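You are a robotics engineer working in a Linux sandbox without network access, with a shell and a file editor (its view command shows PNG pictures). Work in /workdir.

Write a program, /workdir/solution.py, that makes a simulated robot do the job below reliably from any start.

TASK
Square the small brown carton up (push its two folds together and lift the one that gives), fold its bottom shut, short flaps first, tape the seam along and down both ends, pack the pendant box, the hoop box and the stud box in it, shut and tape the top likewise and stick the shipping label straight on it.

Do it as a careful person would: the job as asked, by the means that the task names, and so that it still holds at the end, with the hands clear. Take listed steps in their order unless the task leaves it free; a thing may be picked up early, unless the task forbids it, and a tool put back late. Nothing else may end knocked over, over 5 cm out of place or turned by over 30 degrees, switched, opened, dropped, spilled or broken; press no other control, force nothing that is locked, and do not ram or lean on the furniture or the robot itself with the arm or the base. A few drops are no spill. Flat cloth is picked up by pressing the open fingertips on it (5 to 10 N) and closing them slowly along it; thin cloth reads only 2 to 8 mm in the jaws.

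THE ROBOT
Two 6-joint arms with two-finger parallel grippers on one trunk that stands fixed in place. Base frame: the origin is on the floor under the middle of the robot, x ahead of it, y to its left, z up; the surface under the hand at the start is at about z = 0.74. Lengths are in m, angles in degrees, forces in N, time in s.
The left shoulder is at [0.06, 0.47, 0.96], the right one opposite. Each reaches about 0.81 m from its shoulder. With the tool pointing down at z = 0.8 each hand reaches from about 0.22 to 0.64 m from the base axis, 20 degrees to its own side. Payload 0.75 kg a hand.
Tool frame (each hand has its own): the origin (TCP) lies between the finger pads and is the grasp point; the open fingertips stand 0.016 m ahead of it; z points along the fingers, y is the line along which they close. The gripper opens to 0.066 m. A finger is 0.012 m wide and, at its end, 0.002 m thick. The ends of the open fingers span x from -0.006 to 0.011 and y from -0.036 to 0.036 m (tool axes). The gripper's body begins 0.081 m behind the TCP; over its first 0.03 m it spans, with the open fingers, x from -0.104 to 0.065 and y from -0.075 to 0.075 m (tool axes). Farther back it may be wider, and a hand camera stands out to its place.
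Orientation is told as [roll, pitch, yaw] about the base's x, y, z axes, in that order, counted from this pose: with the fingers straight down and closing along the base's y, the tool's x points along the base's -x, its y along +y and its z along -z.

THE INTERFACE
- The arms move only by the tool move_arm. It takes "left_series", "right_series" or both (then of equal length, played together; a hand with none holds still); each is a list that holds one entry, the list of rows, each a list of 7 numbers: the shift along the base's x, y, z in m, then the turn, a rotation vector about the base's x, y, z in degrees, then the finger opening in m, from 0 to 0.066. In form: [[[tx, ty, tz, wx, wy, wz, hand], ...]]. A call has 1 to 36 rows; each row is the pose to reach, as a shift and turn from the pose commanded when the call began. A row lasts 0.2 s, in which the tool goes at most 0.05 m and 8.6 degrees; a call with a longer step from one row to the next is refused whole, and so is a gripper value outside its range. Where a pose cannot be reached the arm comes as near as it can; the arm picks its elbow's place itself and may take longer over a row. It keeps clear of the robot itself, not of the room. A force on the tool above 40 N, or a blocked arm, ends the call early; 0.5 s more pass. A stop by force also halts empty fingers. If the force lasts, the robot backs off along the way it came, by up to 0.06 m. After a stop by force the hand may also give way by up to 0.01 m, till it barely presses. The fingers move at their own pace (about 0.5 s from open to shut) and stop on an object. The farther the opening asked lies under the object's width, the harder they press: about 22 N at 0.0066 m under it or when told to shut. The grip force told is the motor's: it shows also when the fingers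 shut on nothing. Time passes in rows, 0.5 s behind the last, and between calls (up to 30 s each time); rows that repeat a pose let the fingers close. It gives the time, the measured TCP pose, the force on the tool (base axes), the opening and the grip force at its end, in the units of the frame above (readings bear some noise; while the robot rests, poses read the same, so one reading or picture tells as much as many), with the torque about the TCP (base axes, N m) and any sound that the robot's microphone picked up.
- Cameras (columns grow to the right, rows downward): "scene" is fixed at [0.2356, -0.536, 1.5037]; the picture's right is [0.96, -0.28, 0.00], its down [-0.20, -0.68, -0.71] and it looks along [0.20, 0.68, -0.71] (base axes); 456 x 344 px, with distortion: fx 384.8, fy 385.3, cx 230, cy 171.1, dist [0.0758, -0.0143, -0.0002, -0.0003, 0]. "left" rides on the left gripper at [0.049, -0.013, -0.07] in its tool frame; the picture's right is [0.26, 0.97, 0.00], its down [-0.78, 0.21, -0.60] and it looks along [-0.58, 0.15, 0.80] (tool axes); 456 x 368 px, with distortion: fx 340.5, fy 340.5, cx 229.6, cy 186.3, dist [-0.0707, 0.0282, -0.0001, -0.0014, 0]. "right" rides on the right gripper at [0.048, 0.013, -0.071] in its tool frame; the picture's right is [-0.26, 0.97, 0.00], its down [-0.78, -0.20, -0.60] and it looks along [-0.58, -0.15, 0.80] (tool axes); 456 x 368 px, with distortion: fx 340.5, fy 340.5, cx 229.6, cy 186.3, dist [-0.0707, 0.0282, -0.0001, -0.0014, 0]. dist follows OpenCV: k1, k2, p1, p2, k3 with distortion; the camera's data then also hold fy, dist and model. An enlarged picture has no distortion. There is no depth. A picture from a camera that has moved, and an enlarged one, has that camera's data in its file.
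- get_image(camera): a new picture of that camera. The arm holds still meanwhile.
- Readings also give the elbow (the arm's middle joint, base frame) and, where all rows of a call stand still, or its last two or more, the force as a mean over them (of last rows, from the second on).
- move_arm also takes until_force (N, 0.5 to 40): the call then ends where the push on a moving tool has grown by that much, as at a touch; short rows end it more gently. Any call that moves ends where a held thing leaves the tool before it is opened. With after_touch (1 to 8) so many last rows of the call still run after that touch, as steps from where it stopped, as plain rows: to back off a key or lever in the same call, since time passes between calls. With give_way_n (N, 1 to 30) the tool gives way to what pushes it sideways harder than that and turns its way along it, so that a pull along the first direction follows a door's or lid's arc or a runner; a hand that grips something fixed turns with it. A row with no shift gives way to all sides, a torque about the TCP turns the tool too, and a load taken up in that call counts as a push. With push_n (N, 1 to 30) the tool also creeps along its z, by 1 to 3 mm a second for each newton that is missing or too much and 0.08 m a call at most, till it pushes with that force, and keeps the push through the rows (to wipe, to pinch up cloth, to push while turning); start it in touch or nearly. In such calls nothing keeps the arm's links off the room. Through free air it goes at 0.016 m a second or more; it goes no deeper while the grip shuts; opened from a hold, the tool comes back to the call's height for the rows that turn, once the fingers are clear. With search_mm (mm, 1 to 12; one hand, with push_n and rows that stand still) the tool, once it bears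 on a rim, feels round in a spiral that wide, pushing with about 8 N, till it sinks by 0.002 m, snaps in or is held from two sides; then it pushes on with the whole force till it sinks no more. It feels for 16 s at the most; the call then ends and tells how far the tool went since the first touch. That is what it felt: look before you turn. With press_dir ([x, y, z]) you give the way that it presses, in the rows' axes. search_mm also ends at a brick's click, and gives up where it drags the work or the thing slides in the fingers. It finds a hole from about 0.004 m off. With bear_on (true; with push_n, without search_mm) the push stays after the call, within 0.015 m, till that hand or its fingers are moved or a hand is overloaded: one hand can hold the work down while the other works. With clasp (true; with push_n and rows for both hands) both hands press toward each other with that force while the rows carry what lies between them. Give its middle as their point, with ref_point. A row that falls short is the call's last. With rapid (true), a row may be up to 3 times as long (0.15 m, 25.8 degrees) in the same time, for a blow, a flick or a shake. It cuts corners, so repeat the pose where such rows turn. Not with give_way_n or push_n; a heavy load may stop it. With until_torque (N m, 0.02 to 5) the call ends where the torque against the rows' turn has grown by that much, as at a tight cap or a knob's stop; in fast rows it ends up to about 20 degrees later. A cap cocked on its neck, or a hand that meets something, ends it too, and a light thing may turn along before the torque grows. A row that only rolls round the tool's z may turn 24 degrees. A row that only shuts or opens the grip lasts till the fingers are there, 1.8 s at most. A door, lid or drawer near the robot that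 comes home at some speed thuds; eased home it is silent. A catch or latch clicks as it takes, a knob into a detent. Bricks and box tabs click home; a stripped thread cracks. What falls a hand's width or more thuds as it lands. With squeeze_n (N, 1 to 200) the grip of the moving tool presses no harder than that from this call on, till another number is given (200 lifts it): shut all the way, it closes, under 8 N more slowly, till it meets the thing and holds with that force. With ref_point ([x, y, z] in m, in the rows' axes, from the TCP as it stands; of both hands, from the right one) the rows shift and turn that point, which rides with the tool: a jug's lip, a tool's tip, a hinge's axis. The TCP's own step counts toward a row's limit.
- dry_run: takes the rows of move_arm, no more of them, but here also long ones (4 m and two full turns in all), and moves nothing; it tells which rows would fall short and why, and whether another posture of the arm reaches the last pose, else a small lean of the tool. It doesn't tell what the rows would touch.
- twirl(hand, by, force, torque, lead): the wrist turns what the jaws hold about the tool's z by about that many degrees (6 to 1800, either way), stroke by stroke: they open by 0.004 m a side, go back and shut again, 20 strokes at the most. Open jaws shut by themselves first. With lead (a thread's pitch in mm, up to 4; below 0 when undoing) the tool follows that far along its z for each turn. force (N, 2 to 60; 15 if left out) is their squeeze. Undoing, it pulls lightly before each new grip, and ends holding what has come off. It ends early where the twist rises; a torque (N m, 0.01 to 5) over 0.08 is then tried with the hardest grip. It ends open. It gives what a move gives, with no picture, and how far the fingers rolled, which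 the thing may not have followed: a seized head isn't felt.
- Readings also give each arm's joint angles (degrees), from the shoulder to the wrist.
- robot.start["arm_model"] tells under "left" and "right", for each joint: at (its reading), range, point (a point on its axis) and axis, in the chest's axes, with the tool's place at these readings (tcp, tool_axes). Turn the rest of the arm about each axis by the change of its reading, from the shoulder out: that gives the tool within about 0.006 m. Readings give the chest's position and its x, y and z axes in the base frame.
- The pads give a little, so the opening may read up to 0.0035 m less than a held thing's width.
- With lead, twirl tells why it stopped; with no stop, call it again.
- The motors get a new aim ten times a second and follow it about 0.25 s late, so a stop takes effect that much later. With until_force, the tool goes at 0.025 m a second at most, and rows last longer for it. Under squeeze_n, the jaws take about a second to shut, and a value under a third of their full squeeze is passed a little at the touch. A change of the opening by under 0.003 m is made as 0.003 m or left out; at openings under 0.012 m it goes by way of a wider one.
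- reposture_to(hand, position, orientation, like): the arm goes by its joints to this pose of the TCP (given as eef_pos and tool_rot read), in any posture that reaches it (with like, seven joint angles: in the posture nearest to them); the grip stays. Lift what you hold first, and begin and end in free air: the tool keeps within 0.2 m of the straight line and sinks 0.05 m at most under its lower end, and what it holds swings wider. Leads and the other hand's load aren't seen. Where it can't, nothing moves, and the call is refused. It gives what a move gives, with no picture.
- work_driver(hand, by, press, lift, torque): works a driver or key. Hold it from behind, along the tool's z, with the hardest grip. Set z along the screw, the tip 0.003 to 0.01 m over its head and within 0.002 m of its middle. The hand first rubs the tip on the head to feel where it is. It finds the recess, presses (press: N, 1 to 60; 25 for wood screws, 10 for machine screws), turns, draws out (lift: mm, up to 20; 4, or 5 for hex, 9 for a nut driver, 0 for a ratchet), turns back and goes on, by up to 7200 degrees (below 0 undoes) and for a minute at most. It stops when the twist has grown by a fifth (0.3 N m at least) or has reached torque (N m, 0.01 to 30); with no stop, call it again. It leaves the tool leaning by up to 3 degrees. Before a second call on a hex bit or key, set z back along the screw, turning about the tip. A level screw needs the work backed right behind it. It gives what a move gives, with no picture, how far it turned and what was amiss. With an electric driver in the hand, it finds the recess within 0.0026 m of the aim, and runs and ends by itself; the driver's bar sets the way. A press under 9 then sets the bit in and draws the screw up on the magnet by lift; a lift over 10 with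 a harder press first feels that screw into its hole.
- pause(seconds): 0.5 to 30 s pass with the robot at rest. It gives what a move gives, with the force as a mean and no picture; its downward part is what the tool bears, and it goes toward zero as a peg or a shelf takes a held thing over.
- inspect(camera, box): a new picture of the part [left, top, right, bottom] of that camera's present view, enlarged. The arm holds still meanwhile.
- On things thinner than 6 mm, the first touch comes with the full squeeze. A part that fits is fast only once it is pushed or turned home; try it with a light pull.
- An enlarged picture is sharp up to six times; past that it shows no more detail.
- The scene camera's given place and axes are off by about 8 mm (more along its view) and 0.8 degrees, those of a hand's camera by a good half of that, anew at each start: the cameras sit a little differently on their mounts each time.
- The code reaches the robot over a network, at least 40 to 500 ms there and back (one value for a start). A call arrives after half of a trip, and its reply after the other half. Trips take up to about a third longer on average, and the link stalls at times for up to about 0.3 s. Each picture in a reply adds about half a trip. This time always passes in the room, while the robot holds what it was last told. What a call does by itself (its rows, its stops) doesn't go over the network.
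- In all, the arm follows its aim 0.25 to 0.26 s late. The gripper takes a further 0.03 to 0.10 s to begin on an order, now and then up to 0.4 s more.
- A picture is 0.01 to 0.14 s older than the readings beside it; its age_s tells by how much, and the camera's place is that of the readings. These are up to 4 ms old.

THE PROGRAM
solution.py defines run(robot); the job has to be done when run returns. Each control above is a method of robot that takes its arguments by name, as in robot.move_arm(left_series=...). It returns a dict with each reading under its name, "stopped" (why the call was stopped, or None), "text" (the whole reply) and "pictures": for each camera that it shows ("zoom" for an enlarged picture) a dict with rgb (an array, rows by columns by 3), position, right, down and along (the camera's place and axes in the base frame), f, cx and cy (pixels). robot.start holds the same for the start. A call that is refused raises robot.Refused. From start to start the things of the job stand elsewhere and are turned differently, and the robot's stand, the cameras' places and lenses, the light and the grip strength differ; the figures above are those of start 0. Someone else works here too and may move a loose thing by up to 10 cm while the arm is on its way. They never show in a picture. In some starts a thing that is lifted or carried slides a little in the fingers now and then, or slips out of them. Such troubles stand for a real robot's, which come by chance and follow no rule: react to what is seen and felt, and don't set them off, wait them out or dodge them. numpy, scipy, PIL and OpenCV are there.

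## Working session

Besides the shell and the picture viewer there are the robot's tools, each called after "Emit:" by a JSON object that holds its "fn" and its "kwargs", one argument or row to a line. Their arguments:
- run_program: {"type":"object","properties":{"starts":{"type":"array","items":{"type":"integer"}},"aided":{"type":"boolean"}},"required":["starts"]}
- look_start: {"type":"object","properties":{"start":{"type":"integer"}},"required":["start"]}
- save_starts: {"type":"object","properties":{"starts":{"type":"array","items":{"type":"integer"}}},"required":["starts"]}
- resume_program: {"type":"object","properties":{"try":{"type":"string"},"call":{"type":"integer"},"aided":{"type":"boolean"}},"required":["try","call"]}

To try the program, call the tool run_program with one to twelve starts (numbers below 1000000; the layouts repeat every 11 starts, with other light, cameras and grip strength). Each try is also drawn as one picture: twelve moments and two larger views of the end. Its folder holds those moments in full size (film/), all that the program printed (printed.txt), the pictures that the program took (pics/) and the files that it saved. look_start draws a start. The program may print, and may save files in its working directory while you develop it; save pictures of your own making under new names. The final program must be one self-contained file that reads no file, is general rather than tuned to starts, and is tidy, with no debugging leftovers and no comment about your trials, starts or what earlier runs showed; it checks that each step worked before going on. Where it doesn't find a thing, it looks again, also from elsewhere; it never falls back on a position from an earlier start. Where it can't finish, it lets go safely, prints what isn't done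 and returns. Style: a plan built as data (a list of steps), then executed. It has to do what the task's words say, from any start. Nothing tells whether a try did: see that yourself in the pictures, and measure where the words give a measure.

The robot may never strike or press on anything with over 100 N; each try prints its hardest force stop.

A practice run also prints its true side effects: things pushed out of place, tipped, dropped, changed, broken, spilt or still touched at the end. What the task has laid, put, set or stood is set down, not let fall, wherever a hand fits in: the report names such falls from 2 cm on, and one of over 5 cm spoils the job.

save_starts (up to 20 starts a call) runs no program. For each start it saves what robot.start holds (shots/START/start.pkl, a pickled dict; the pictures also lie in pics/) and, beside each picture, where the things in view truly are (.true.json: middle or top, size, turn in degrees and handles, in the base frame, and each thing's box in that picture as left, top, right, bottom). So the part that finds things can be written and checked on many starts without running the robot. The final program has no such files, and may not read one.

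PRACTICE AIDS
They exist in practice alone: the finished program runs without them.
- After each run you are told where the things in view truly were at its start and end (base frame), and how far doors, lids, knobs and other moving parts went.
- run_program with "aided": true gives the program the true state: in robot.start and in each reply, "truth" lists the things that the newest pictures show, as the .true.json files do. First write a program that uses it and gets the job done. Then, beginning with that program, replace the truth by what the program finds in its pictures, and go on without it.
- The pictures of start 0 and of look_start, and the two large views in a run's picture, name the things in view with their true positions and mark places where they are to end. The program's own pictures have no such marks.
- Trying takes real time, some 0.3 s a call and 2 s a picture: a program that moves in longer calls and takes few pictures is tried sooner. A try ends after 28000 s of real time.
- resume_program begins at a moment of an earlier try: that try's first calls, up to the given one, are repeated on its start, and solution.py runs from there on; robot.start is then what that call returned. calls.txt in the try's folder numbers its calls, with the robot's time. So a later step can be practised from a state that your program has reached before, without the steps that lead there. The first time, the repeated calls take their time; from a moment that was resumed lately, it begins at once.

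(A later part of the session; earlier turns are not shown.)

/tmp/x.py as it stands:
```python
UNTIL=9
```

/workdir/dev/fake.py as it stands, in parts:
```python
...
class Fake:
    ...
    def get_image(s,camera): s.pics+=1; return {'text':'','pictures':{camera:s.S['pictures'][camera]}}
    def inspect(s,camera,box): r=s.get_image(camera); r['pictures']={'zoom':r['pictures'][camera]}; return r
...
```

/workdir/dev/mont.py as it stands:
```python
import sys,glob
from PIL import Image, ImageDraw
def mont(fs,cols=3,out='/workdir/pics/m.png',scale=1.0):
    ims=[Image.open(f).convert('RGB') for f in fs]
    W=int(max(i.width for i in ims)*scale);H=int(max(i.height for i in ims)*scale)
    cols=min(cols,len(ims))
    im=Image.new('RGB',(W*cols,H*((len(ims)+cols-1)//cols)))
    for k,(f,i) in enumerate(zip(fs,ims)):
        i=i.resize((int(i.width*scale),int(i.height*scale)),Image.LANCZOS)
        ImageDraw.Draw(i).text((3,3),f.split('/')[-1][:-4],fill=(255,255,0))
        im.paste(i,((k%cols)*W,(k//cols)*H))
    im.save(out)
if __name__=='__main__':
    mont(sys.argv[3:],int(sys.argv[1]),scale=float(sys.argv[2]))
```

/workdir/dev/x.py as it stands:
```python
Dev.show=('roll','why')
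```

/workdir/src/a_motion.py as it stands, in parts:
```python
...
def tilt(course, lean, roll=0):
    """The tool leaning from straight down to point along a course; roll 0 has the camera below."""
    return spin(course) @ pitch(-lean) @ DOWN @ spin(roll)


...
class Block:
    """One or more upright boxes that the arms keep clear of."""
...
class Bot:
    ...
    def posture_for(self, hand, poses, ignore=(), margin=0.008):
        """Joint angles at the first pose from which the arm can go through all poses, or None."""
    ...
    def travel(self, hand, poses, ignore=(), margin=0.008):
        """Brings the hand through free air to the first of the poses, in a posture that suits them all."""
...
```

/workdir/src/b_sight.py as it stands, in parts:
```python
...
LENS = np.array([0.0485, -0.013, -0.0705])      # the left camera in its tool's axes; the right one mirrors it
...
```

```bash
cd /workdir; cat src/e_job.py src/y_plan.py
```

```text
# ---------------------------------------------------------------- looking and reaching

PARK = {'left': np.array([0.0, -40, 135, 0, 75, 0]), 'right': np.array([-50.0, -40, 135, 0, 75, 0])}
# Postures from which the hand cameras see the table from many sides.
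LOOKS = np.array([[82, -10, 138, -85, 57, -25], [28, 17, 82, 7, 76, -80], [25, 4, 96, 9, 57, -117],
                  [6, 17, 97, -108, -88, -146], [6, -2, 140, 101, 69, 16], [87, 28, 80, 110, -64, 41],
                  [86, 43, 61, 108, -93, 87], [85, -9, 139, 89, -64, 149], [51, 46, 37, 8, 86, 122],
                  [59, 36, 58, -3, 81, 78]], float)
SIGHT = unit([-0.43, 0, 0.89])      # the way in which a hand camera looks past the fingers


class Bench:
    """Knows where the things are, and gets the hands to them."""

    def __init__(self, robot):
        self.bot = Bot(robot)
        self.left, self.right = self.hands = self.bot.hands
        self.eyes = Eyes(self.bot)
        self.boxes = {name: Box(name) for name in BOX_HUES}
        self.label, self.gun, self.blank, self.carton = Label('label'), Gun('tape gun'), Blank('carton'), Carton('carton')

    def park(self, *hands):
        for hand in hands or self.hands:
            if abs(hand.q - PARK[hand.side]).max() > 3:
                self.bot.move_joints(hand, PARK[hand.side])

    def put_back(self, hand):
        """Sets down what a hand holds, the way it was taken up."""
        (above, *lift), posture = hand.taken
        self.bot.move_joints(hand, posture)
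        hand.load, hand.taken = NOTHING, None
        self.bot.go(hand, *lift[-2::-1], step=0.008)
        self.bot.grip(hand, above[2])
        self.bot.fly(hand, above, step=0.015)

    def let_go(self):
        """Draws the hands back from wherever they are, puts back what they hold and parks them."""
        for hand in self.hands:
            hand.halt()
            if hand.width < 0.01 and hand.taken:
                hand.load, hand.taken = NOTHING, None
            if hand.pos[2] < TABLE + 0.27:
                back = -0.04 * at_height(hand.R[:, 2], 0) ** 3
                with contextlib.suppress(Failed):
                    self.bot.fly(hand, (hand.p + back + 0.02 * UP,), (at_height(hand.p + back, max(hand.p[2] + 0.06, TABLE + 0.23)),), step=0.012)
        for hand in self.hands:
            with contextlib.suppress(Failed):
                if hand.taken:
                    self.put_back(hand)
                self.park(hand)

    def survey(self):
        """Looks at the table from many sides, which tells the errors of joints and cameras, and finds all things."""
        blocks = self.bot.blocks
        blocks.update(things=Block((0.6, 0), (0.9, 1.4), TABLE + 0.11), back=Block((0.85, 0), (0.56, 1.4), 1.1))
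        for hand in self.hands:
            self.bot.hop(hand, hand.q - [0, 2, 0, 0, 0, 0])
        self.park()
        views = [self.eyes.zoom(np.array([x, y, LID]), 0.17) for x, y in ((.42, -.1), (.42, .15), (.42, .4), (.62, .2))]
        views = [view for view in views if view]
        for hand in self.hands:
            for q in LOOKS:
                self.bot.move_joints(hand, q)
                views.append(self.eyes.look(hand))
            self.park(hand)
        self.eyes.calibrate(views)
        things = [*self.boxes.values(), self.label, self.gun, self.blank]
        doubtful = [thing for thing in things if not thing.update(views, near=False) or thing.quality < thing.sure - 0.1]
        if doubtful:
            views += self.scan()
        for thing in things:
            if thing in doubtful and not thing.update(views, near=False):
                raise Failed(f'the {thing.name} is not to be seen')
            self.note(thing)
        wood = likeness(views, GRID + TABLE * UP, WOOD, True)
        self.edge = table_edge(wood)
        del blocks['things'], blocks['back']
        blocks['leaflet'] = Block((bare_up_to(wood, 0.5, 0.25, 0.38) + 0.25, 0.275), (0.4, 0.35), 1.1)
        front = bare_up_to(wood, 0.4, -0.65, -0.3)
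        blocks['display'] = Block([(front + 0.2, -0.65), (front + 0.27, -0.65)], (0.4, 0.6), np.array([TABLE + 0.05, 1.1]))
        self.lane = np.array([max(self.edge + 0.075, 0.29), -0.3])
        self.queue = sorted(self.boxes, key=lambda name: norm(self.boxes[name].values[:2] - self.lane))
        blocks['wall'] = Block((0.5, self.gun.values[1] + 0.35), (1, 0.4), 1.6)

    def note(self, thing):
        """Has the arms keep clear of a thing."""
        along, yaw = thing.axes[:, 0], thing.values[2]
        if isinstance(thing, Box):
            block = Block(thing.centre, BOX[:2], LID, yaw)
        elif thing is self.label:
            block = Block(thing.centre + 0.026 * along, (0.142, 0.12), LABEL_LEVEL, yaw)
        elif thing is self.gun:
            middles = thing.centre + np.array([(-0.12, -0.027, 0), (0, 0, 0), (0.08, -0.04, 0)]) @ thing.axes.T
            block = Block(middles, [(0.14, 0.03), (0.112, 0.112), (0.1, 0.08)], thing.level - np.array([0.01, 0, 0]), yaw)
        elif thing is self.blank:
            run, rise = 2 * HALF_WIDE * toward(thing.values[3])[:2]
            block = Block(thing.centre + run / 2 * along, (0.21 + abs(run), 0.24), TABLE + 2 * CARD + rise, yaw)
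        else:
            block = Block(thing.centre, (0.208, 0.158), thing.level + 0.008 + FLAP * cos(thing.folds.min()), yaw)
        self.bot.blocks[thing.name] = block

    def glance(self, thing):
        """Pictures of a thing from all cameras that face it."""
        views = [self.eyes.zoom(thing.centre, thing.radius)]
        for hand in self.hands:
            ray = (thing.centre - hand.pos) @ hand.rot - LENS * [1, hand.sign, 1]
            if 0.1 < norm(ray) < 0.6 and unit(ray) @ (LENS_AXES[:, 2] * [1, hand.sign, 1]) > cos(28):
                views.append(self.eyes.look(hand))
        views = [view for view in views if view]
        for view, hand in itertools.product(views, self.hands):
            middles, radii = hand.balls(hand.q_read + hand.offset)
            view.cover(middles[0, len(GRIPPER):-6], radii[len(GRIPPER):-6])
        return views

    def peer(self, hand, point, aside=0):
        """Holds a hand's camera over a place, if it can."""
        course = heading(point - hand.shoulder)
        for lean, distance, swing in itertools.product((0, 15, -15, 30), (0.28, 0.22), (aside, aside / 2, -20, 20)):
            axes = tilt(course + swing, lean)
            pose = point - axes @ (distance * SIGHT + LENS), axes, OPEN
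            q = self.bot.posture_for(hand, [pose], margin=0.03)
            if q is not None and self.bot.apart(hand, q)[0] > 0.05:
                self.bot.travel(hand, [pose])
                return True
        return False

    def overview(self, thing):
        """Pictures of a thing with no arm over it: from the scene camera, and from a hand if the arms hide it from that."""
        views = self.glance(thing)
        points = corners_of(thing.shape(thing.values))
        if not any((view.shows(view.project(points)) & ~view.at(view.arms, view.project(points))).mean() > 0.7 for view in views):
            for hand in self.hands:
                if self.peer(hand, thing.centre):
                    views.append(self.eyes.look(hand))
                    self.park(hand)
        return views

    def scan(self):
        """Pictures of the whole table from above."""
        views = []
        for hand in self.hands:
            for x, y in ((0.4, 0.6), (0.4, 0.4), (0.35, 0.15), (0.5, 0.1)):
                if self.peer(hand, np.array([x, hand.sign * y, LID]), -20):
                    views.append(self.eyes.look(hand))
            self.park(hand)
        return views

    def seek(self, thing, free=None):
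        """Looks for a thing from elsewhere, with the hands that are free."""
        free, views = self.hands if free is None else free, []
        for aside in (0, 40, -40) if free else ():
            self.park(*free)
            views += [self.eyes.zoom(thing.centre, thing.radius + 0.1)] * (aside == 0)
            for hand in free:
                if self.peer(hand, thing.centre, aside):
                    views.append(self.eyes.look(hand))
                    self.park(hand)
            if thing.update([view for view in views if view]):
                return
        if len(free) < 2 or not thing.update([view for view in views if view] + self.scan(), near=False):
            raise Failed(f'the {thing.name} is not to be seen')

    def find(self, thing, free=None):
        """Looks where a thing is now."""
        if not thing.update(self.glance(thing)):
            self.seek(thing, free)
        self.note(thing)

    def choose(self, route, options, ignore=()):
        """The first option, a hand and what else a route takes, with which that hand can go the route."""
        return next((option for option in options if self.bot.posture_for(option[0], route(*option), ignore) is not None), None)

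    def line_up(self, thing, go, free=None):
        """Has go() bring the hands near a thing, and again till they are near where it is seen from there."""
        sought = False
        for _ in range(4):
            go()
            before = thing.values
            if thing.update(self.glance(thing)) or sought:
                self.note(thing)
                if norm(thing.values[:2] - before[:2]) < 0.025 and abs(wrap(thing.values[2] - before[2], 180)) < 12:
                    return go()
            else:
                self.seek(thing, free)
                self.note(thing)
                sought = True
        raise Failed(f'the {thing.name} does not stay where it is seen')

    def approach(self, thing, route, options, ignore=(), free=None):
        """Brings a hand to the start of a route at a thing. Gives the hand and the route."""
        def go():
            option = self.choose(route, options, (thing.name, *ignore))
            if option is None:
                raise Failed(f'no hand gets at the {thing.name}')
            self.bot.travel(option[0], route(*option), (thing.name, *ignore))
            return option[0], route(*option)

        return self.line_up(thing, go, free)

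    def drag(self, thing, hands, spot, top, moves):
        """Presses the spread fingertips on a spot of a thing and draws it along the table.
        The moves tell the spot's shift in x and y and the turn, from the start on; it makes as many as the arm can."""
        def route(hand, count, lean, way):
            axes = tilt(thing.values[2] + way, lean)
            tip = at_height(thing.centre + thing.axes @ spot, top + 0.003)
            return [by_tip(tip + 0.09 * UP + 0.03 * axes[:, 0], axes, OPEN), by_tip(tip, axes),
                    *[by_tip(tip + at_height(move, 0), spin(move[2]) @ axes) for move in moves[:count]]]

        options = itertools.product(hands, range(len(moves), 0, -1), (0, 12, 24), (0, 180) if thing is self.blank else (90, -90))
        before = thing.centre
        hand, (_, start, *path) = self.approach(thing, route, list(options), ['table', *self.boxes])
        if norm(thing.centre - before) > 0.025:
            return
        legs = np.diff([start[0], *[pose[0] for pose in path]], axis=0)
        self.bot.fly(hand, (start[0] + 0.012 * UP,))
        self.bot.go(hand, start, step=0.006)
        self.bot.go(hand, start, start, start, *path[:-1], (path[-1][0] + 0.004 * unit(legs[-1]), path[-1][1]),
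                    step=max(0.012, norm(legs).sum() / 26), push_n=7)
        self.bot.shift(hand, 0.05 * UP, step=0.02)
        self.bot.hop(hand, hand.q - [0, 4, 0, 0, 0, 0])
        move = moves[len(path) - 1]
        shift = at_height(move, 0) + (np.eye(3) - spin(move[2])) @ thing.axes @ spot
        thing.values = thing.values + np.r_[shift[:2], move[2], np.zeros(len(thing.values) - 3)]
        self.note(thing)


# ---------------------------------------------------------------- the plan

class Job(Erecting, Taping, Packing, Labelling):
    def do(self, steps):
        """Carries out the steps of one stage, and begins it again where one of them fails."""
        for _ in range(ATTEMPTS):
            try:
                for name, *arguments in steps:
                    getattr(self, name)(*arguments)
                return True
            except Failed as trouble:
                print(f'{name}: {trouble}')
                if not self.tape_runs:
                    self.let_go()
        return False


def closing(end):
    return [(f'fold the {end} shut', [('place_for_folding',), ('fold_short_flaps',), ('hold_short_flaps',), ('fold_near_flap',), ('fold_far_flap',)]),
            (f'start the tape on the {end}', [('place_for_taping',), ('take_gun',), ('raise_gun',), ('hold_top',), ('start_tape',)]),
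            (f'tape along the {end}', [('run_tape',)]),
            (f'end the tape on the {end}', [('end_tape',)]),
            ('put the tape gun back', [('lay_gun',)])]


ATTEMPTS = 4
PLAN = [
    ('find the things', [('survey',)]),
    ('set the boxes aside', [('clear_boxes',)]),
    ('square the carton up', [('see_blank',), ('slide_blank',), ('lift_fold',), ('overbend',)]),
    ('stand the carton bottom up', [('stand_up',)]),
    *closing('bottom'),
    ('turn the carton over', [('turn_over',)]),
    ('pack the pendant box', [('place_for_packing',), ('pack', 'pendant box', 1)]),
    ('pack the hoop box', [('place_for_packing',), ('pack', 'hoop box', -1)]),
    ('pack the stud box', [('place_for_packing',), ('pack', 'stud box', 0)]),
    *closing('top'),
    ('take the label', [('place_for_label',), ('take_label',)]),
    ('stick the label on', [('lay_label',), ('stick_label',)]),
]


def run(robot):
    job = Job(robot)
    for number, (_, steps) in enumerate(PLAN):
        if not job.do(steps):
            job.let_go()
            print('Not done:', '; '.join(what for what, _ in PLAN[number:]))
            return
```

```bash
cd /workdir; ls runs | tail -30; cat dev/dig.py; cat dev/harness.py | head -120
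```

```text
099_start32
101_start28
102_start28
103_start22
104_start22
105_start22
106_start22
107_start26
108_start56
108_start57
108_start59
108_start62
108_start63
108_start65
109_start66
109_start69
109_start71
109_start72
109_start75
109_start76
110_start1000
110_start1001
110_start1002
110_start1003
110_start1004
110_start1005
111_start1002
111_start1003
112_start1002
113_start1003
"""dig.py run : digest of the logs;  dig.py run/start call before after : lines round a call"""
import re,glob,sys,numpy as np
def short(l,w=150): return re.sub(r'\[ ','[',re.sub(r'(?<!\d)0\.','.',re.sub(r' +',' ',l))).strip()[:w]
if len(sys.argv)>2:
    r,s=sys.argv[1].split('/'); L=open(glob.glob(f'/workdir/runs/{r}_start{s}/log.txt')[0]).read().split('\n')
    i=next(k for k,l in enumerate(L) if re.search(sys.argv[2],l)); b,a=map(int,sys.argv[3:5])
    print(*[short(l,170) for l in L[max(0,i-b):i+a+1] if 'heard: rip' not in l],sep='\n'); sys.exit()
for f in sorted(glob.glob(f'/workdir/runs/{sys.argv[1]}*/log.txt')):
    L=open(f).read().split('\n'); print('--',f.split('/')[-2]); seam=[]; step=''; bad=[]; box=''
    for l in L:
        if l.startswith('=='): step=l.split()[1]
        m=re.match(r' +\d+ \[(.*?)\] F .* roller \[(.*?)\]',l)
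        if m: seam.append((np.array(m[1].split(),float),np.array(m[2].split(),int)))
        if 'sight grip' in l: seam=[]
        if "'end_tape'" in l and seam and l.startswith('=='):
            W=[[r for a,r in seam if len(a)==4 and a[3]*e>5] for e in (1,-1)]; T=[r[1] for a,r in seam if len(a)==5]
            print('  tape',*[f"wall n{[int(r[1]) for r in w[-6::2]]} z{min(r[2] for r in w)}" for w in W if w],'top',list(map(int,T)))
        m=re.match(r'  f(\d+) (\S+).* q(\S+) .*err \[(.*?)\]',l)
        if m and 'NOT' not in l:
            e=np.array(m[4].split(','),int)
            if abs(e[:2]).max()>6 or abs(e[2])>4: bad.append(f'{step}:f{m[1]}{m[2][:2]}{e[:3].tolist()}'.replace(' ',''))
        if 'NOT FOUND' in l: bad.append(f'{step}:{l.split()[0]}{l.split()[1][:2]}?')
        if ('   #' in l and not re.search('heard: (rip|snap)|hardest press|stopped',l)) or l.startswith('roll:'): print(' ',step,short(l,110))
        if '| pend' in l: box=short(l)
        if l.startswith('    label'): box+=' '+short(l,34)
    print(' ',box); bad and print('  finds',*bad)
import sys; sys.path.insert(0,'/workdir/dev')
exec(open('/workdir/dev/aid.py').read())
exec(open('/workdir/dev/x.py').read())
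```

```bash
cd /workdir; for d in 110_start1000 110_start1001 110_start1003 110_start1004 110_start1005 111_start1002 111_start1003; do echo == $d; grep -n -i 'snap' runs/$d/calls.txt | cut -c1-200; done; head -5 runs/110_start1000/calls.txt; ls runs/110_start1000
```

```text
== 110_start1000
== 110_start1001
== 110_start1003
== 110_start1004
== 110_start1005
== 111_start1002
== 111_start1003
1 0.2 s get_image
2 1.6 s reposture_to
3 2.8 s reposture_to
4 4.8 s reposture_to
5 7.0 s reposture_to
calls.txt
film
film.png
pics
printed.txt
solution.py
```

```bash
cd /workdir; for d in 109_start69 109_start76 111_start1003; do echo == $d; grep -n -B2 -A1 'snap' runs/$d/log.txt | cut -c1-170 | sed 's/  */ /g'; done
```

```text
== 109_start69
73- 431 [ 0.04 0.012 18. 0. 10. ] F [ 5. -9. 2.] roller [29 0 11] err [ 0 -1 -5] [ 0 0 -1] th 15 axis u,z [1 1]
74- 433 [-0.01 0.012 24. 0. 10. ] F [ 5. -7. 2.] roller [-26 2 12] err [ 2 -1 -6] [ 0 0 -2] th 19 axis u,z [2 1]
75: # 434 heard: snap, rip, rip
76- 435 [-0.07 0.012 38. 0. 10. ] F [ 6. -4. 3.] roller [-88 2 12] err [ 2 -2 -6] [ 0 0 -1] th 29 axis u,z [-1 0]
--
87- 454 [-0.116 -0.041 63. -7.5 ] F [ 2. 5. -0.] roller [-117 -5 -49] err [14 -2 10] [ 2 -5 -1] th 64 axis u,z [-1 3]
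88- 456 [-0.116 -0.041 50. -7.5 ] F [ 1. 5. -9.] roller [-118 -5 -42] err [17 -1 8] [ 2 -5 -2] th 53 axis u,z [0 3]
89: # 457 heard: rip, snap
90- 458 [-0.116 -0.041 38. -7.5 ] F [ 3. 4. -10.] roller [-118 -7 -38] err [21 1 7] [ 2 -6 -1] th 42 axis u,z [0 3]
--
181- # 851 heard: rip
182- 852 [-0.116 -0.033 63. -7.5 ] F [2. 8. 0.] roller [-116 -2 -46] err [11 0 13] [ 2 -5 -1] th 64 axis u,z [-2 3]
183: # 853 heard: snap, rip, snap, rip
184- 854 [-0.116 -0.033 50. -7.5 ] F [ 7. 7. -9.] roller [-117 -5 -40] err [14 1 12] [ 2 -6 -1] th 53 axis u,z [-1 4]
185- 856 [-0.116 -0.033 38. -7.5 ] F [ 2. 6. -10.] roller [-117 -1 -35] err [17 0 9] [ 1 -6 -2] th 43 axis u,z [1 3]
186: # 857 heard: snap
187- 858 [-0.116 -0.033 30. -7.5 ] F [ 2. 8. -9.] roller [-118 0 -33] err [18 1 8] [ 1 -6 0] th 35 axis u,z [0 2]
== 109_start76
108- 656 [-0.116 -0.041 50. -7.5 ] F [ -0. 5. -10.] roller [-110 -7 -44] err [ 9 2 13] [ 1 -5 0] th 54 axis u,z [-2 2]
109- 658 [-0.116 -0.041 38. -7.5 ] F [ 2. 5. -11.] roller [-110 -8 -41] err [13 2 12] [ 2 -6 -1] th 43 axis u,z [0 3]
110: # 659 heard: snap
111- 660 [-0.116 -0.041 30. -7.5 ] F [ 2. 7. -10.] roller [-113 -9 -39] err [14 4 10] [ 2 -6 0] th 36 axis u,z [0 3]
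--
202- # 1027 heard: rip
203- 1028 [-0.116 -0.033 63. -7.5 ] F [ 2. 6. -1.] roller [-117 -6 -47] err [12 5 13] [ 2 -6 0] th 63 axis u,z [-2 3]
204: # 1029 heard: snap, rip, snap, rip, rip
205- 1030 [-0.116 -0.033 50. -7.5 ] F [ 7. 7. -9.] roller [-117 -7 -39] err [14 4 11] [ 1 -6 0] th 53 axis u,z [-2 3]
206- 1032 [-0.116 -0.033 38. -7.5 ] F [ 2. 7. -11.] roller [-118 -5 -34] err [17 3 9] [ 1 -6 0] th 42 axis u,z [0 3]
207: # 1033 heard: snap
208- 1034 [-0.116 -0.033 30. -7.5 ] F [-0. 9. -8.] roller [-120 -6 -33] err [18 6 7] [ 2 -7 0] th 35 axis u,z [0 3]
== 111_start1003
95- 455 [-0.116 -0.041 50. -7.5 ] F [ 2. 5. -10.] roller [-110 1 -37] err [10 -5 7] [ 1 -3 0] th 55 axis u,z [-2 1]
96- 457 [-0.116 -0.041 38. -7.5 ] F [ 2. 5. -9.] roller [-111 2 -35] err [13 -5 7] [ 1 -4 0] th 44 axis u,z [-2 1]
97: # 458 heard: snap
98- 459 [-0.116 -0.041 30. -7.5 ] F [ 2. 6. -8.] roller [-110 2 -32] err [13 -6 6] [ 0 -4 0] th 37 axis u,z [-1 1]
--
191- 836 [-0.116 -0.033 63. -7.5 ] F [1. 8. 0.] roller [-115 -13 -42] err [12 6 11] [ 2 -5 2] th 64 axis u,z [-4 4]
192- 838 [-0.116 -0.033 50. -7.5 ] F [ 7. 5. -9.] roller [-114 -13 -38] err [14 5 8] [ 3 -5 1] th 54 axis u,z [-2 5]
193: # 839 heard: snap
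194- 840 [-0.116 -0.033 38. -7.5 ] F [ 4. 7. -11.] roller [-113 -14 -34] err [14 6 6] [ 3 -4 1] th 44 axis u,z [-2 5]
```

```bash
cd /workdir; sed -n 60,100p runs/109_start69/log.txt | cut -c1-170 | sed 's/  */ /g'; ls runs/109_start69/pics | head -400 | tr '\n' ' ' | sed 's/[0-9]*_[a-z]*.json//g' | cut -c1-1500; cat dev/probe.py
```

```text
 # 412 heard: rip
 413 [ 0.116 -0.052 8. 3. ] F [-6. 9. -9.] roller [116 8 -39] err [-5 0 -6] [-1 2 -2] th 5 axis u,z [ 2 -1]
 # 414 heard: rip
 415 [ 0.116 -0.052 8. 6.3 ] F [ -7. 9. -10.] roller [116 13 -42] err [-19 -2 -3] [-1 6 1] th 3 axis u,z [-1 -1]
 # 416 heard: rip, rip
 417 [ 0.116 -0.006 8. 6.3 ] F [-1. -6. -5.] roller [105 15 6] err [-12 -3 -7] [-1 5 -1] th 6 axis u,z [ 0 -1]
 419 [ 0.1 0.022 10. ] F [ 8. -15. 3.] roller [102 3 29] err [-2 1 -4] [ 0 1 -1] th 11 axis u,z [1 0]
 421 [ 0.088 0.022 12. ] F [ 8. -14. 2.] roller [87 9 29] err [-1 -2 -4] [-1 0 1] th 12 axis u,z [ 0 -1]
 423 [ 0.083 0.02 12. ] F [ 7. -14. 2.] roller [82 9 28] err [ 0 -2 -5] [-1 0 -1] th 12 axis u,z [ 1 -1]
 # 424 heard: rip
 425 [ 0.083 0.012 12. 0. 10. ] F [ 2. -1. 6.] roller [77 0 13] err [ 0 -1 -5] [ 0 0 -1] th 11 axis u,z [1 1]
 427 [ 0.075 0.012 14. 0. 10. ] F [ 6. -10. 3.] roller [69 0 11] err [-1 0 -5] [ 0 0 -1] th 12 axis u,z [1 1]
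== 16 ('start_tape',) done: call 428 t 598 rss 164
 431 [ 0.04 0.012 18. 0. 10. ] F [ 5. -9. 2.] roller [29 0 11] err [ 0 -1 -5] [ 0 0 -1] th 15 axis u,z [1 1]
 433 [-0.01 0.012 24. 0. 10. ] F [ 5. -7. 2.] roller [-26 2 12] err [ 2 -1 -6] [ 0 0 -2] th 19 axis u,z [2 1]
 # 434 heard: snap, rip, rip
 435 [-0.07 0.012 38. 0. 10. ] F [ 6. -4. 3.] roller [-88 2 12] err [ 2 -2 -6] [ 0 0 -1] th 29 axis u,z [-1 0]
 f37 carton sr q0.64 [0.401 0.118] [-101, 89, 90, 90, 93, 90] err [-1, -2, 1, 0, 0, 0, 3, 0] 1s
 fold 2: 90 true 90
 fold 3: 88 true 90
== 17 ('run_tape',) done: call 444 t 618 rss 164
 446 [-0.122 -0.003 63. ] F [-2. -2. -1.] roller [-137 8 -7] err [ 7 2 -2] [1 0 0] th 60 axis u,z [0 1]
 448 [-0.13 -0.008 63. ] F [-1. -2. -2.] roller [-145 1 -13] err [ 7 3 -2] [2 0 0] th 60 axis u,z [0 2]
 450 [-0.116 -0.008 63. -3. ] F [ 0. 1. -1.] roller [-118 -3 -9] err [ 7 1 -2] [2 0 0] th 64 axis u,z [-1 2]
 # 451 heard: rip
 452 [-0.116 -0.008 63. -7.5 ] F [ 3. 5. -1.] roller [-117 -5 -17] err [14 -2 10] [ 2 -5 -1] th 64 axis u,z [-1 3]
 # 453 heard: rip
 454 [-0.116 -0.041 63. -7.5 ] F [ 2. 5. -0.] roller [-117 -5 -49] err [14 -2 10] [ 2 -5 -1] th 64 axis u,z [-1 3]
 456 [-0.116 -0.041 50. -7.5 ] F [ 1. 5. -9.] roller [-118 -5 -42] err [17 -1 8] [ 2 -5 -2] th 53 axis u,z [0 3]
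 # 457 heard: rip, snap
 458 [-0.116 -0.041 38. -7.5 ] F [ 3. 4. -10.] roller [-118 -7 -38] err [21 1 7] [ 2 -6 -1] th 42 axis u,z [0 3]
== 18 ('end_tape',) done: call 463 t 644 rss 164
 f38 tape g sl q0.65 [0.486 0.524] [16] err [0, 1, 0] 1s
== 19 ('lay_gun',) done: call 475 t 662 rss 164
 f39 carton s q0.63 [0.403 0.117] [-101, 90, 90, 90, 90, 89] err [0, -2, 0, 0, 0, 0, 0, -1] 0s
 f40 carton slr q0.62 [0.371 0.09 ] [-94, 90, 3, -1, 0, 1] err [0, 1, 1, 0, 3, -1, 0, 1] 1s
== 20 ('turn_over',) done: call 498 t 700 rss 164
 f41 carton slr q0.65 [0.371 0.09 ] [-94, 90, 3, -2, 1, 2] err [0, 1, 0, 0, 3, -2, 0, 2] 1s
 f42 carton slr q0.60 [ 0.368 -0.019] [-91, 90, 0, 0, 1, 1] err [1, -1, 0, 0, 0, 0, 1, 1] 1s
== 21 ('place_for_packing',) done: call 519 t 720 rss 168
 f43 carton sr q0.69 [ 0.368 -0.017] [-91, 91, 2, -1, 1, 1] err [1, 1, 0, 1, 0, -1, 1, 1] 1s
 000_left.png  000_right.png  000_scene.png  001_scene.png  008_zoom.png  009_zoom.png  010_zoom.png  011_zoom.png  015_left.png  018_left.png  020_left.png  027_left.png  036_left.png  039_left.png  042_left.png  045_left.png  050_left.png  053_left.png  059_right.png  063_right.png  065_right.png  071_right.png  080_right.png  084_right.png  086_right.png  089_right.png  094_right.png  097_right.png  1027_zoom.png  1028_zoom.png  1030_scene.png  106_zoom.png  107_right.png  121_right.png  123_zoom.png  124_right.png  138_right.png  141_zoom.png  142_right.png  152_zoom.png  153_right.png  167_zoom.png  168_right.png  172_zoom.png  177_zoom.png  178_left.png  187_zoom.png  188_left.png  190_zoom.png  191_left.png  200_zoom.png  201_left.png  203_zoom.png  204_left.png  213_zoom.png  214_left.png  249_zoom.png  250_right.png  273_zoom.png  284_zoom.png  297_zoom.png  303_zoom.png  313_zoom.png  314_left.png  315_right.png  330_zoom.png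  331_left.png  332_right.png  345_zoom.png  346_right.png  354_zoom.png  355_right.png  362_zoom.png  363_right.png  383_zoom.png  390_zoom.png  403_zoom.png  412_zoom.png  422_left.png  432_left.png  433_zoom.png  437_zoom.png  451_zoom.png  456_zoom.png  458_zoom.png  460_zoom.png  462_zoom.png  464_zoom.png  466_zoom.png  468_zoom.png  470_zoom.png  472_zoom.png  476_zoom.png  478_zoom.png  480_zoom.png  488_zoom.png  489_right.png  492_zoom.png  494_zoom.png  496_zoom.png  498_zoom.png  500_zoom.png  502_zoom.png  504_zoom.png  520_zoom.png
import numpy as np, json
def run(robot):
    s=robot.start
    for l in s['text'].split('\n'):
        if not l.startswith(('chest','right_t','right_e','right_j','left_elbow','right_f','left joints','right joints','truth')): print(l[:170])
    r=robot.get_image(camera='scene'); p=r['pictures']['scene']
    for t in r.get('truth') or []:
        if 'gun' in t['name'] or t['name'].endswith('carton'): print({k:t[k] for k in ('name','centre','yaw','tilt','handles') if k in t})
    d=np.array(s['left_eef_pos'])-[0,0,.06]-p['position']; z=d@p['along']; u,v=p['cx']+p['f']*(d@p['right'])/z,p['cy']+p['f']*(d@p['down'])/z; h=p['f']*.22/z
    robot.inspect(camera='scene',box=[int(max(0,u-h*1.2)),int(max(0,v-h)),int(min(455,u+h*1.2)),int(min(343,v+h))]); robot.get_image(camera='left')
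```

```bash
cd /workdir; cat dev/build.sh; dev/build.sh; cp solution.py dev/built_now.py; python3 - <<'E'
s=open('/workdir/dev/built_now.py').read()
s=s[:s.index('def run(robot):')]
s+='''
def run(robot):
    robot.start.setdefault('pictures', {})
    bot = Bot(robot)
    c = np.array([0.403, 0.117, 0.83])
    p = robot.get_image(camera='scene')['pictures']['scene']
    d = c - p['position']; z = d @ p['along']; u, v = p['cx'] + p['f'] * (d @ p['right']) / z, p['cy'] + p['f'] * (d @ p['down']) / z; h = p['f'] * .10 / z
    robot.inspect(camera='scene', box=[int(u - h * 1.2), int(v - h), int(u + h * 1.2), int(v + h)])
    bot.blocks['c'] = Block(c, (0.21, 0.21), 0.93)
    L = bot.left
    bot.hop(L, L.q - [0, 2, 0, 0, 0, 0])
    for point, course, lean, dist in ((c, -30, 0, .27), (c + [0.02, 0.1, -0.02], -100, 30, .22)):
        for sw in (0, 15, 30, 45, 60):
            axes = tilt(course + sw, lean)
            pose = point - axes @ (dist * SIGHT + LENS), axes, OPEN
            if bot.posture_for(L, [pose]) is not None:
                bot.travel(L, [pose]); robot.get_image(camera='left'); print(course + sw); break
'''
open('/workdir/solution.py','w').write(s)
E
sed -n 1,60p src/b_sight.py
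```

```text
#!/bin/bash
# build.sh: the real solution.py; build.sh dev: the harness
cd /workdir
if [ "$1" = dev ]; then cp dev/harness.py solution.py; else cat src/0_head.txt src/[a-y]_*.py > solution.py; cp solution.py dev/built_$(date +%H%M).py; wc -l solution.py; fi
2206 solution.py


# ---------------------------------------------------------------- cameras

# Standard errors: the scene camera's place and turn, then for each arm its joints and its camera's place and turn.
ERRORS = np.r_[[0.006] * 3, [0.6] * 3, np.tile([.5, .5, .5, 2.5, 2.5, 2.5, .003, .003, .003, .4, .4, .4], 2)]
LID = TABLE + 0.034                             # the boxes' printed lids give the level
WOOD = (0, 0.25, 0.38)                          # lightness, redness and yellowness of the table and the card
LENS = np.array([0.0485, -0.013, -0.0705])      # the left camera in its tool's axes; the right one mirrors it
LENS_AXES = frame([-0.58, 0.15, 0.8], np.array([0.26, 0.97, 0]))


class View:
    """A picture freed of distortion, and the place from which it was taken."""

    def __init__(self, picture, hand=None):
        self.hand, self.q = hand, hand and hand.q_read
        self.focal = np.array([picture['f'], picture.get('fy', picture['f'])])
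        self.middle = np.array([picture['cx'], picture['cy']])
        self.told = np.array(picture['position']), frame(picture['along'], np.array(picture['right']))
        self.rgb = np.ascontiguousarray(picture['rgb'])
        self.size = self.rgb.shape[1::-1]
        if 'dist' in picture:
            matrix = np.r_[np.c_[np.diag(self.focal), self.middle], [UP]]
            maps = cv2.initUndistortRectifyMap(matrix, np.array(picture['dist']), None, matrix, self.size, cv2.CV_32F)
            self.rgb = cv2.remap(self.rgb, *maps, cv2.INTER_CUBIC, borderMode=cv2.BORDER_REPLICATE)

    def place(self, errors):
        """Sets the true place and axes, given the errors of the cameras and joints."""
        eye, axes = self.told
        if self.hand is None:
            self.eye, self.axes = eye + errors[:3], turn(errors[3:6]) @ axes
        else:
            own = errors[6:18] if self.hand.sign > 0 else errors[18:]
            (p, told), (true_p, true) = self.hand.fk(self.q), self.hand.fk(self.q + own[:6])
            self.eye = true_p + true @ (told.T @ (eye - p) + own[6:9])
            self.axes = true @ turn(own[9:]) @ told.T @ axes
        return self

    def project(self, points):
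        local = (points - self.eye) @ self.axes
        return local[..., :2] / np.maximum(local[..., 2:], 0.01) * self.focal + self.middle

    def shows(self, pixels, border=3):
        return np.all((pixels > border) & (pixels < np.subtract(self.size, border + 1)), -1)

    def local_rays(self, pixels):
        flat = (np.asarray(pixels, float) - self.middle) / self.focal
        return unit(np.concatenate([flat, np.ones_like(flat[..., :1])], -1))

    def on_level(self, pixels, z):
        """Where the rays through pixels meet a level plane."""
        rays = self.local_rays(pixels) @ self.axes.T
        return self.eye + rays * ((z - self.eye[2]) / np.minimum(rays[..., 2:], -0.02))

    def pixel_size(self, points):
        return norm(points - self.eye) / self.focal[0]

    def tones(self):
```

Emit:
{"fn": "resume_program", "kwargs": {
  "try": "109_start69",
  "call": 475,
  "aided": true
}}

```text
start 69: the program ran to its end; ended at 672 s after 10 calls; force stops 0; side effects: none; picture: runs/114_start69/film.png
truly, at the start (base frame, m): pendant box middle [0.304, -0.074, 0.757], turned 21.0 degrees; small brown carton inside top [0.486, 0.291, 0.819], turned -127.0 degrees; hoop box middle [0.433, -0.074, 0.757], turned -76.0 degrees; stud box middle [0.525, -0.069, 0.757], turned 97.0 degrees; shipping label middle [0.609, -0.041, 0.815], turned -96.0 degrees; small brown carton back bottom flap middle [0.36, 0.198, 0.751], turned to 0.0 degrees (shut 90.0, open 0.0); small brown carton front bottom flap middle [0.45, 0.317, 0.742], turned to -0.0 degrees (shut 90.0, open 0.0); small brown carton left bottom flap middle [0.468, 0.335, 0.748], turned to 0.0 degrees (shut 90.0, open 0.0); small brown carton back wall middle [0.427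, 0.147, 0.751], turned to 178.0 degrees (shut 90.0, open 0.0); small brown carton left wall middle [0.532, 0.287, 0.748], turned to 2.0 degrees (shut 90.0, open 0.0); small brown carton right wall middle [0.412, 0.127, 0.744], turned to 2.0 degrees (shut 90.0, open 0.0); small brown carton back top flap middle [0.494, 0.097, 0.751], turned to 0.0 degrees (shut 90.0, open 0.0); small brown carton left top flap middle [0.596, 0.239, 0.748], turned to 0.0 degrees (shut 90.0, open 0.0); red tape gun middle [0.454, 0.504, 0.769], turned 10.0 degrees; small brown carton front top flap middle [0.584, 0.217, 0.742], turned to -0.0 degrees (shut 90.0, open 0.0); small brown carton right top flap middle [0.476, 0.079, 0.744], turned to -0.0 degrees (shut 90.0, open 0.0)
truly, at the end (base frame, m): small brown carton middle [0.329, 0.133, 0.861], turned -101.0 degrees; pendant box middle [0.318, -0.6, 0.757], turned 90.0 degrees; small brown carton inside top [0.405, 0.118, 0.901], turned -101.0 degrees; stud box middle [0.321, -0.381, 0.757], turned 90.0 degrees; shipping label middle [0.609, -0.041, 0.815], turned -96.0 degrees; small brown carton left wall middle [0.424, 0.218, 0.861], turned to 89.6 degrees (shut 90.0, open 0.0); small brown carton left bottom flap middle [0.417, 0.18, 0.903], turned to 90.0 degrees (shut 90.0, open 0.0); small brown carton left top flap middle [0.424, 0.218, 0.782], turned to 0.0 degrees (shut 90.0, open 0.0); small brown carton back bottom flap middle [0.443, 0.11, 0.907], turned to 90.3 degrees (shut 90.0, open 0.0); small brown carton front bottom flap middle [0.367, 0.126, 0.907], turned to 90.0 degrees (shut 90.0, open 0.0); small brown carton back wall middle [0.48, 0.103, 0.861], turned to 90.4 degrees (shut 90.0, open 0.0); red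 tape gun middle [0.457, 0.503, 0.769], turned 16.0 degrees; small brown carton back top flap middle [0.48, 0.103, 0.778], turned to 0.7 degrees (shut 90.0, open 0.0); small brown carton front top flap middle [0.33, 0.133, 0.778], turned to 0.9 degrees (shut 90.0, open 0.0); small brown carton right bottom flap middle [0.393, 0.055, 0.903], turned to 90.0 degrees (shut 90.0, open 0.0); small brown carton right wall middle [0.386, 0.018, 0.861], turned to 89.6 degrees (shut 90.0, open 0.0)
truly, parts that move: small brown carton back bottom flap turns from 90 (shut) to 0 (open) degrees: 0 at the start, -0.3 to 90.3 on the way, 90.3 at the end; small brown carton front bottom flap turns from 90 (shut) to 0 (open) degrees: -0 at the start, -0 to 90.3 on the way, 90 at the end; small brown carton left bottom flap turns from 90 (shut) to 0 (open) degrees: 0 at the start, 0 to 94.1 on the way, 90 at the end; small brown carton back wall turns from 90 (shut) to 0 (open) degrees: 178 at the start, 45 to 178 on the way, 90.4 at the end; small brown carton left wall turns from 90 (shut) to 0 (open) degrees: 2 at the start, 2 to 135 on the way, 89.6 at the end; small brown carton right wall turns from 90 (shut) to 0 (open) degrees: 2 at the start, 2 to 135 on the way, 89.6 at the end; small brown carton back top flap turns from 90 (shut) to 0 (open) degrees: 0 at the start, -0.6 to 3.2 on the way, 0.7 at the end; small brown carton left top flap turns from 90 (shut) to 0 (open) degrees: 0 at the start, 0 to 0 on the way, 0 at the end
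-30
-100
```

```bash
cd /workdir; ls runs/114_start69/pics; python3 dev/mont.py 3 1.2 $(ls runs/114_start69/pics/*.png | tail -3)
```

```text
524_scene.json
524_scene.png
525_zoom.json
525_zoom.png
529_left.json
529_left.png
533_left.json
533_left.png
```

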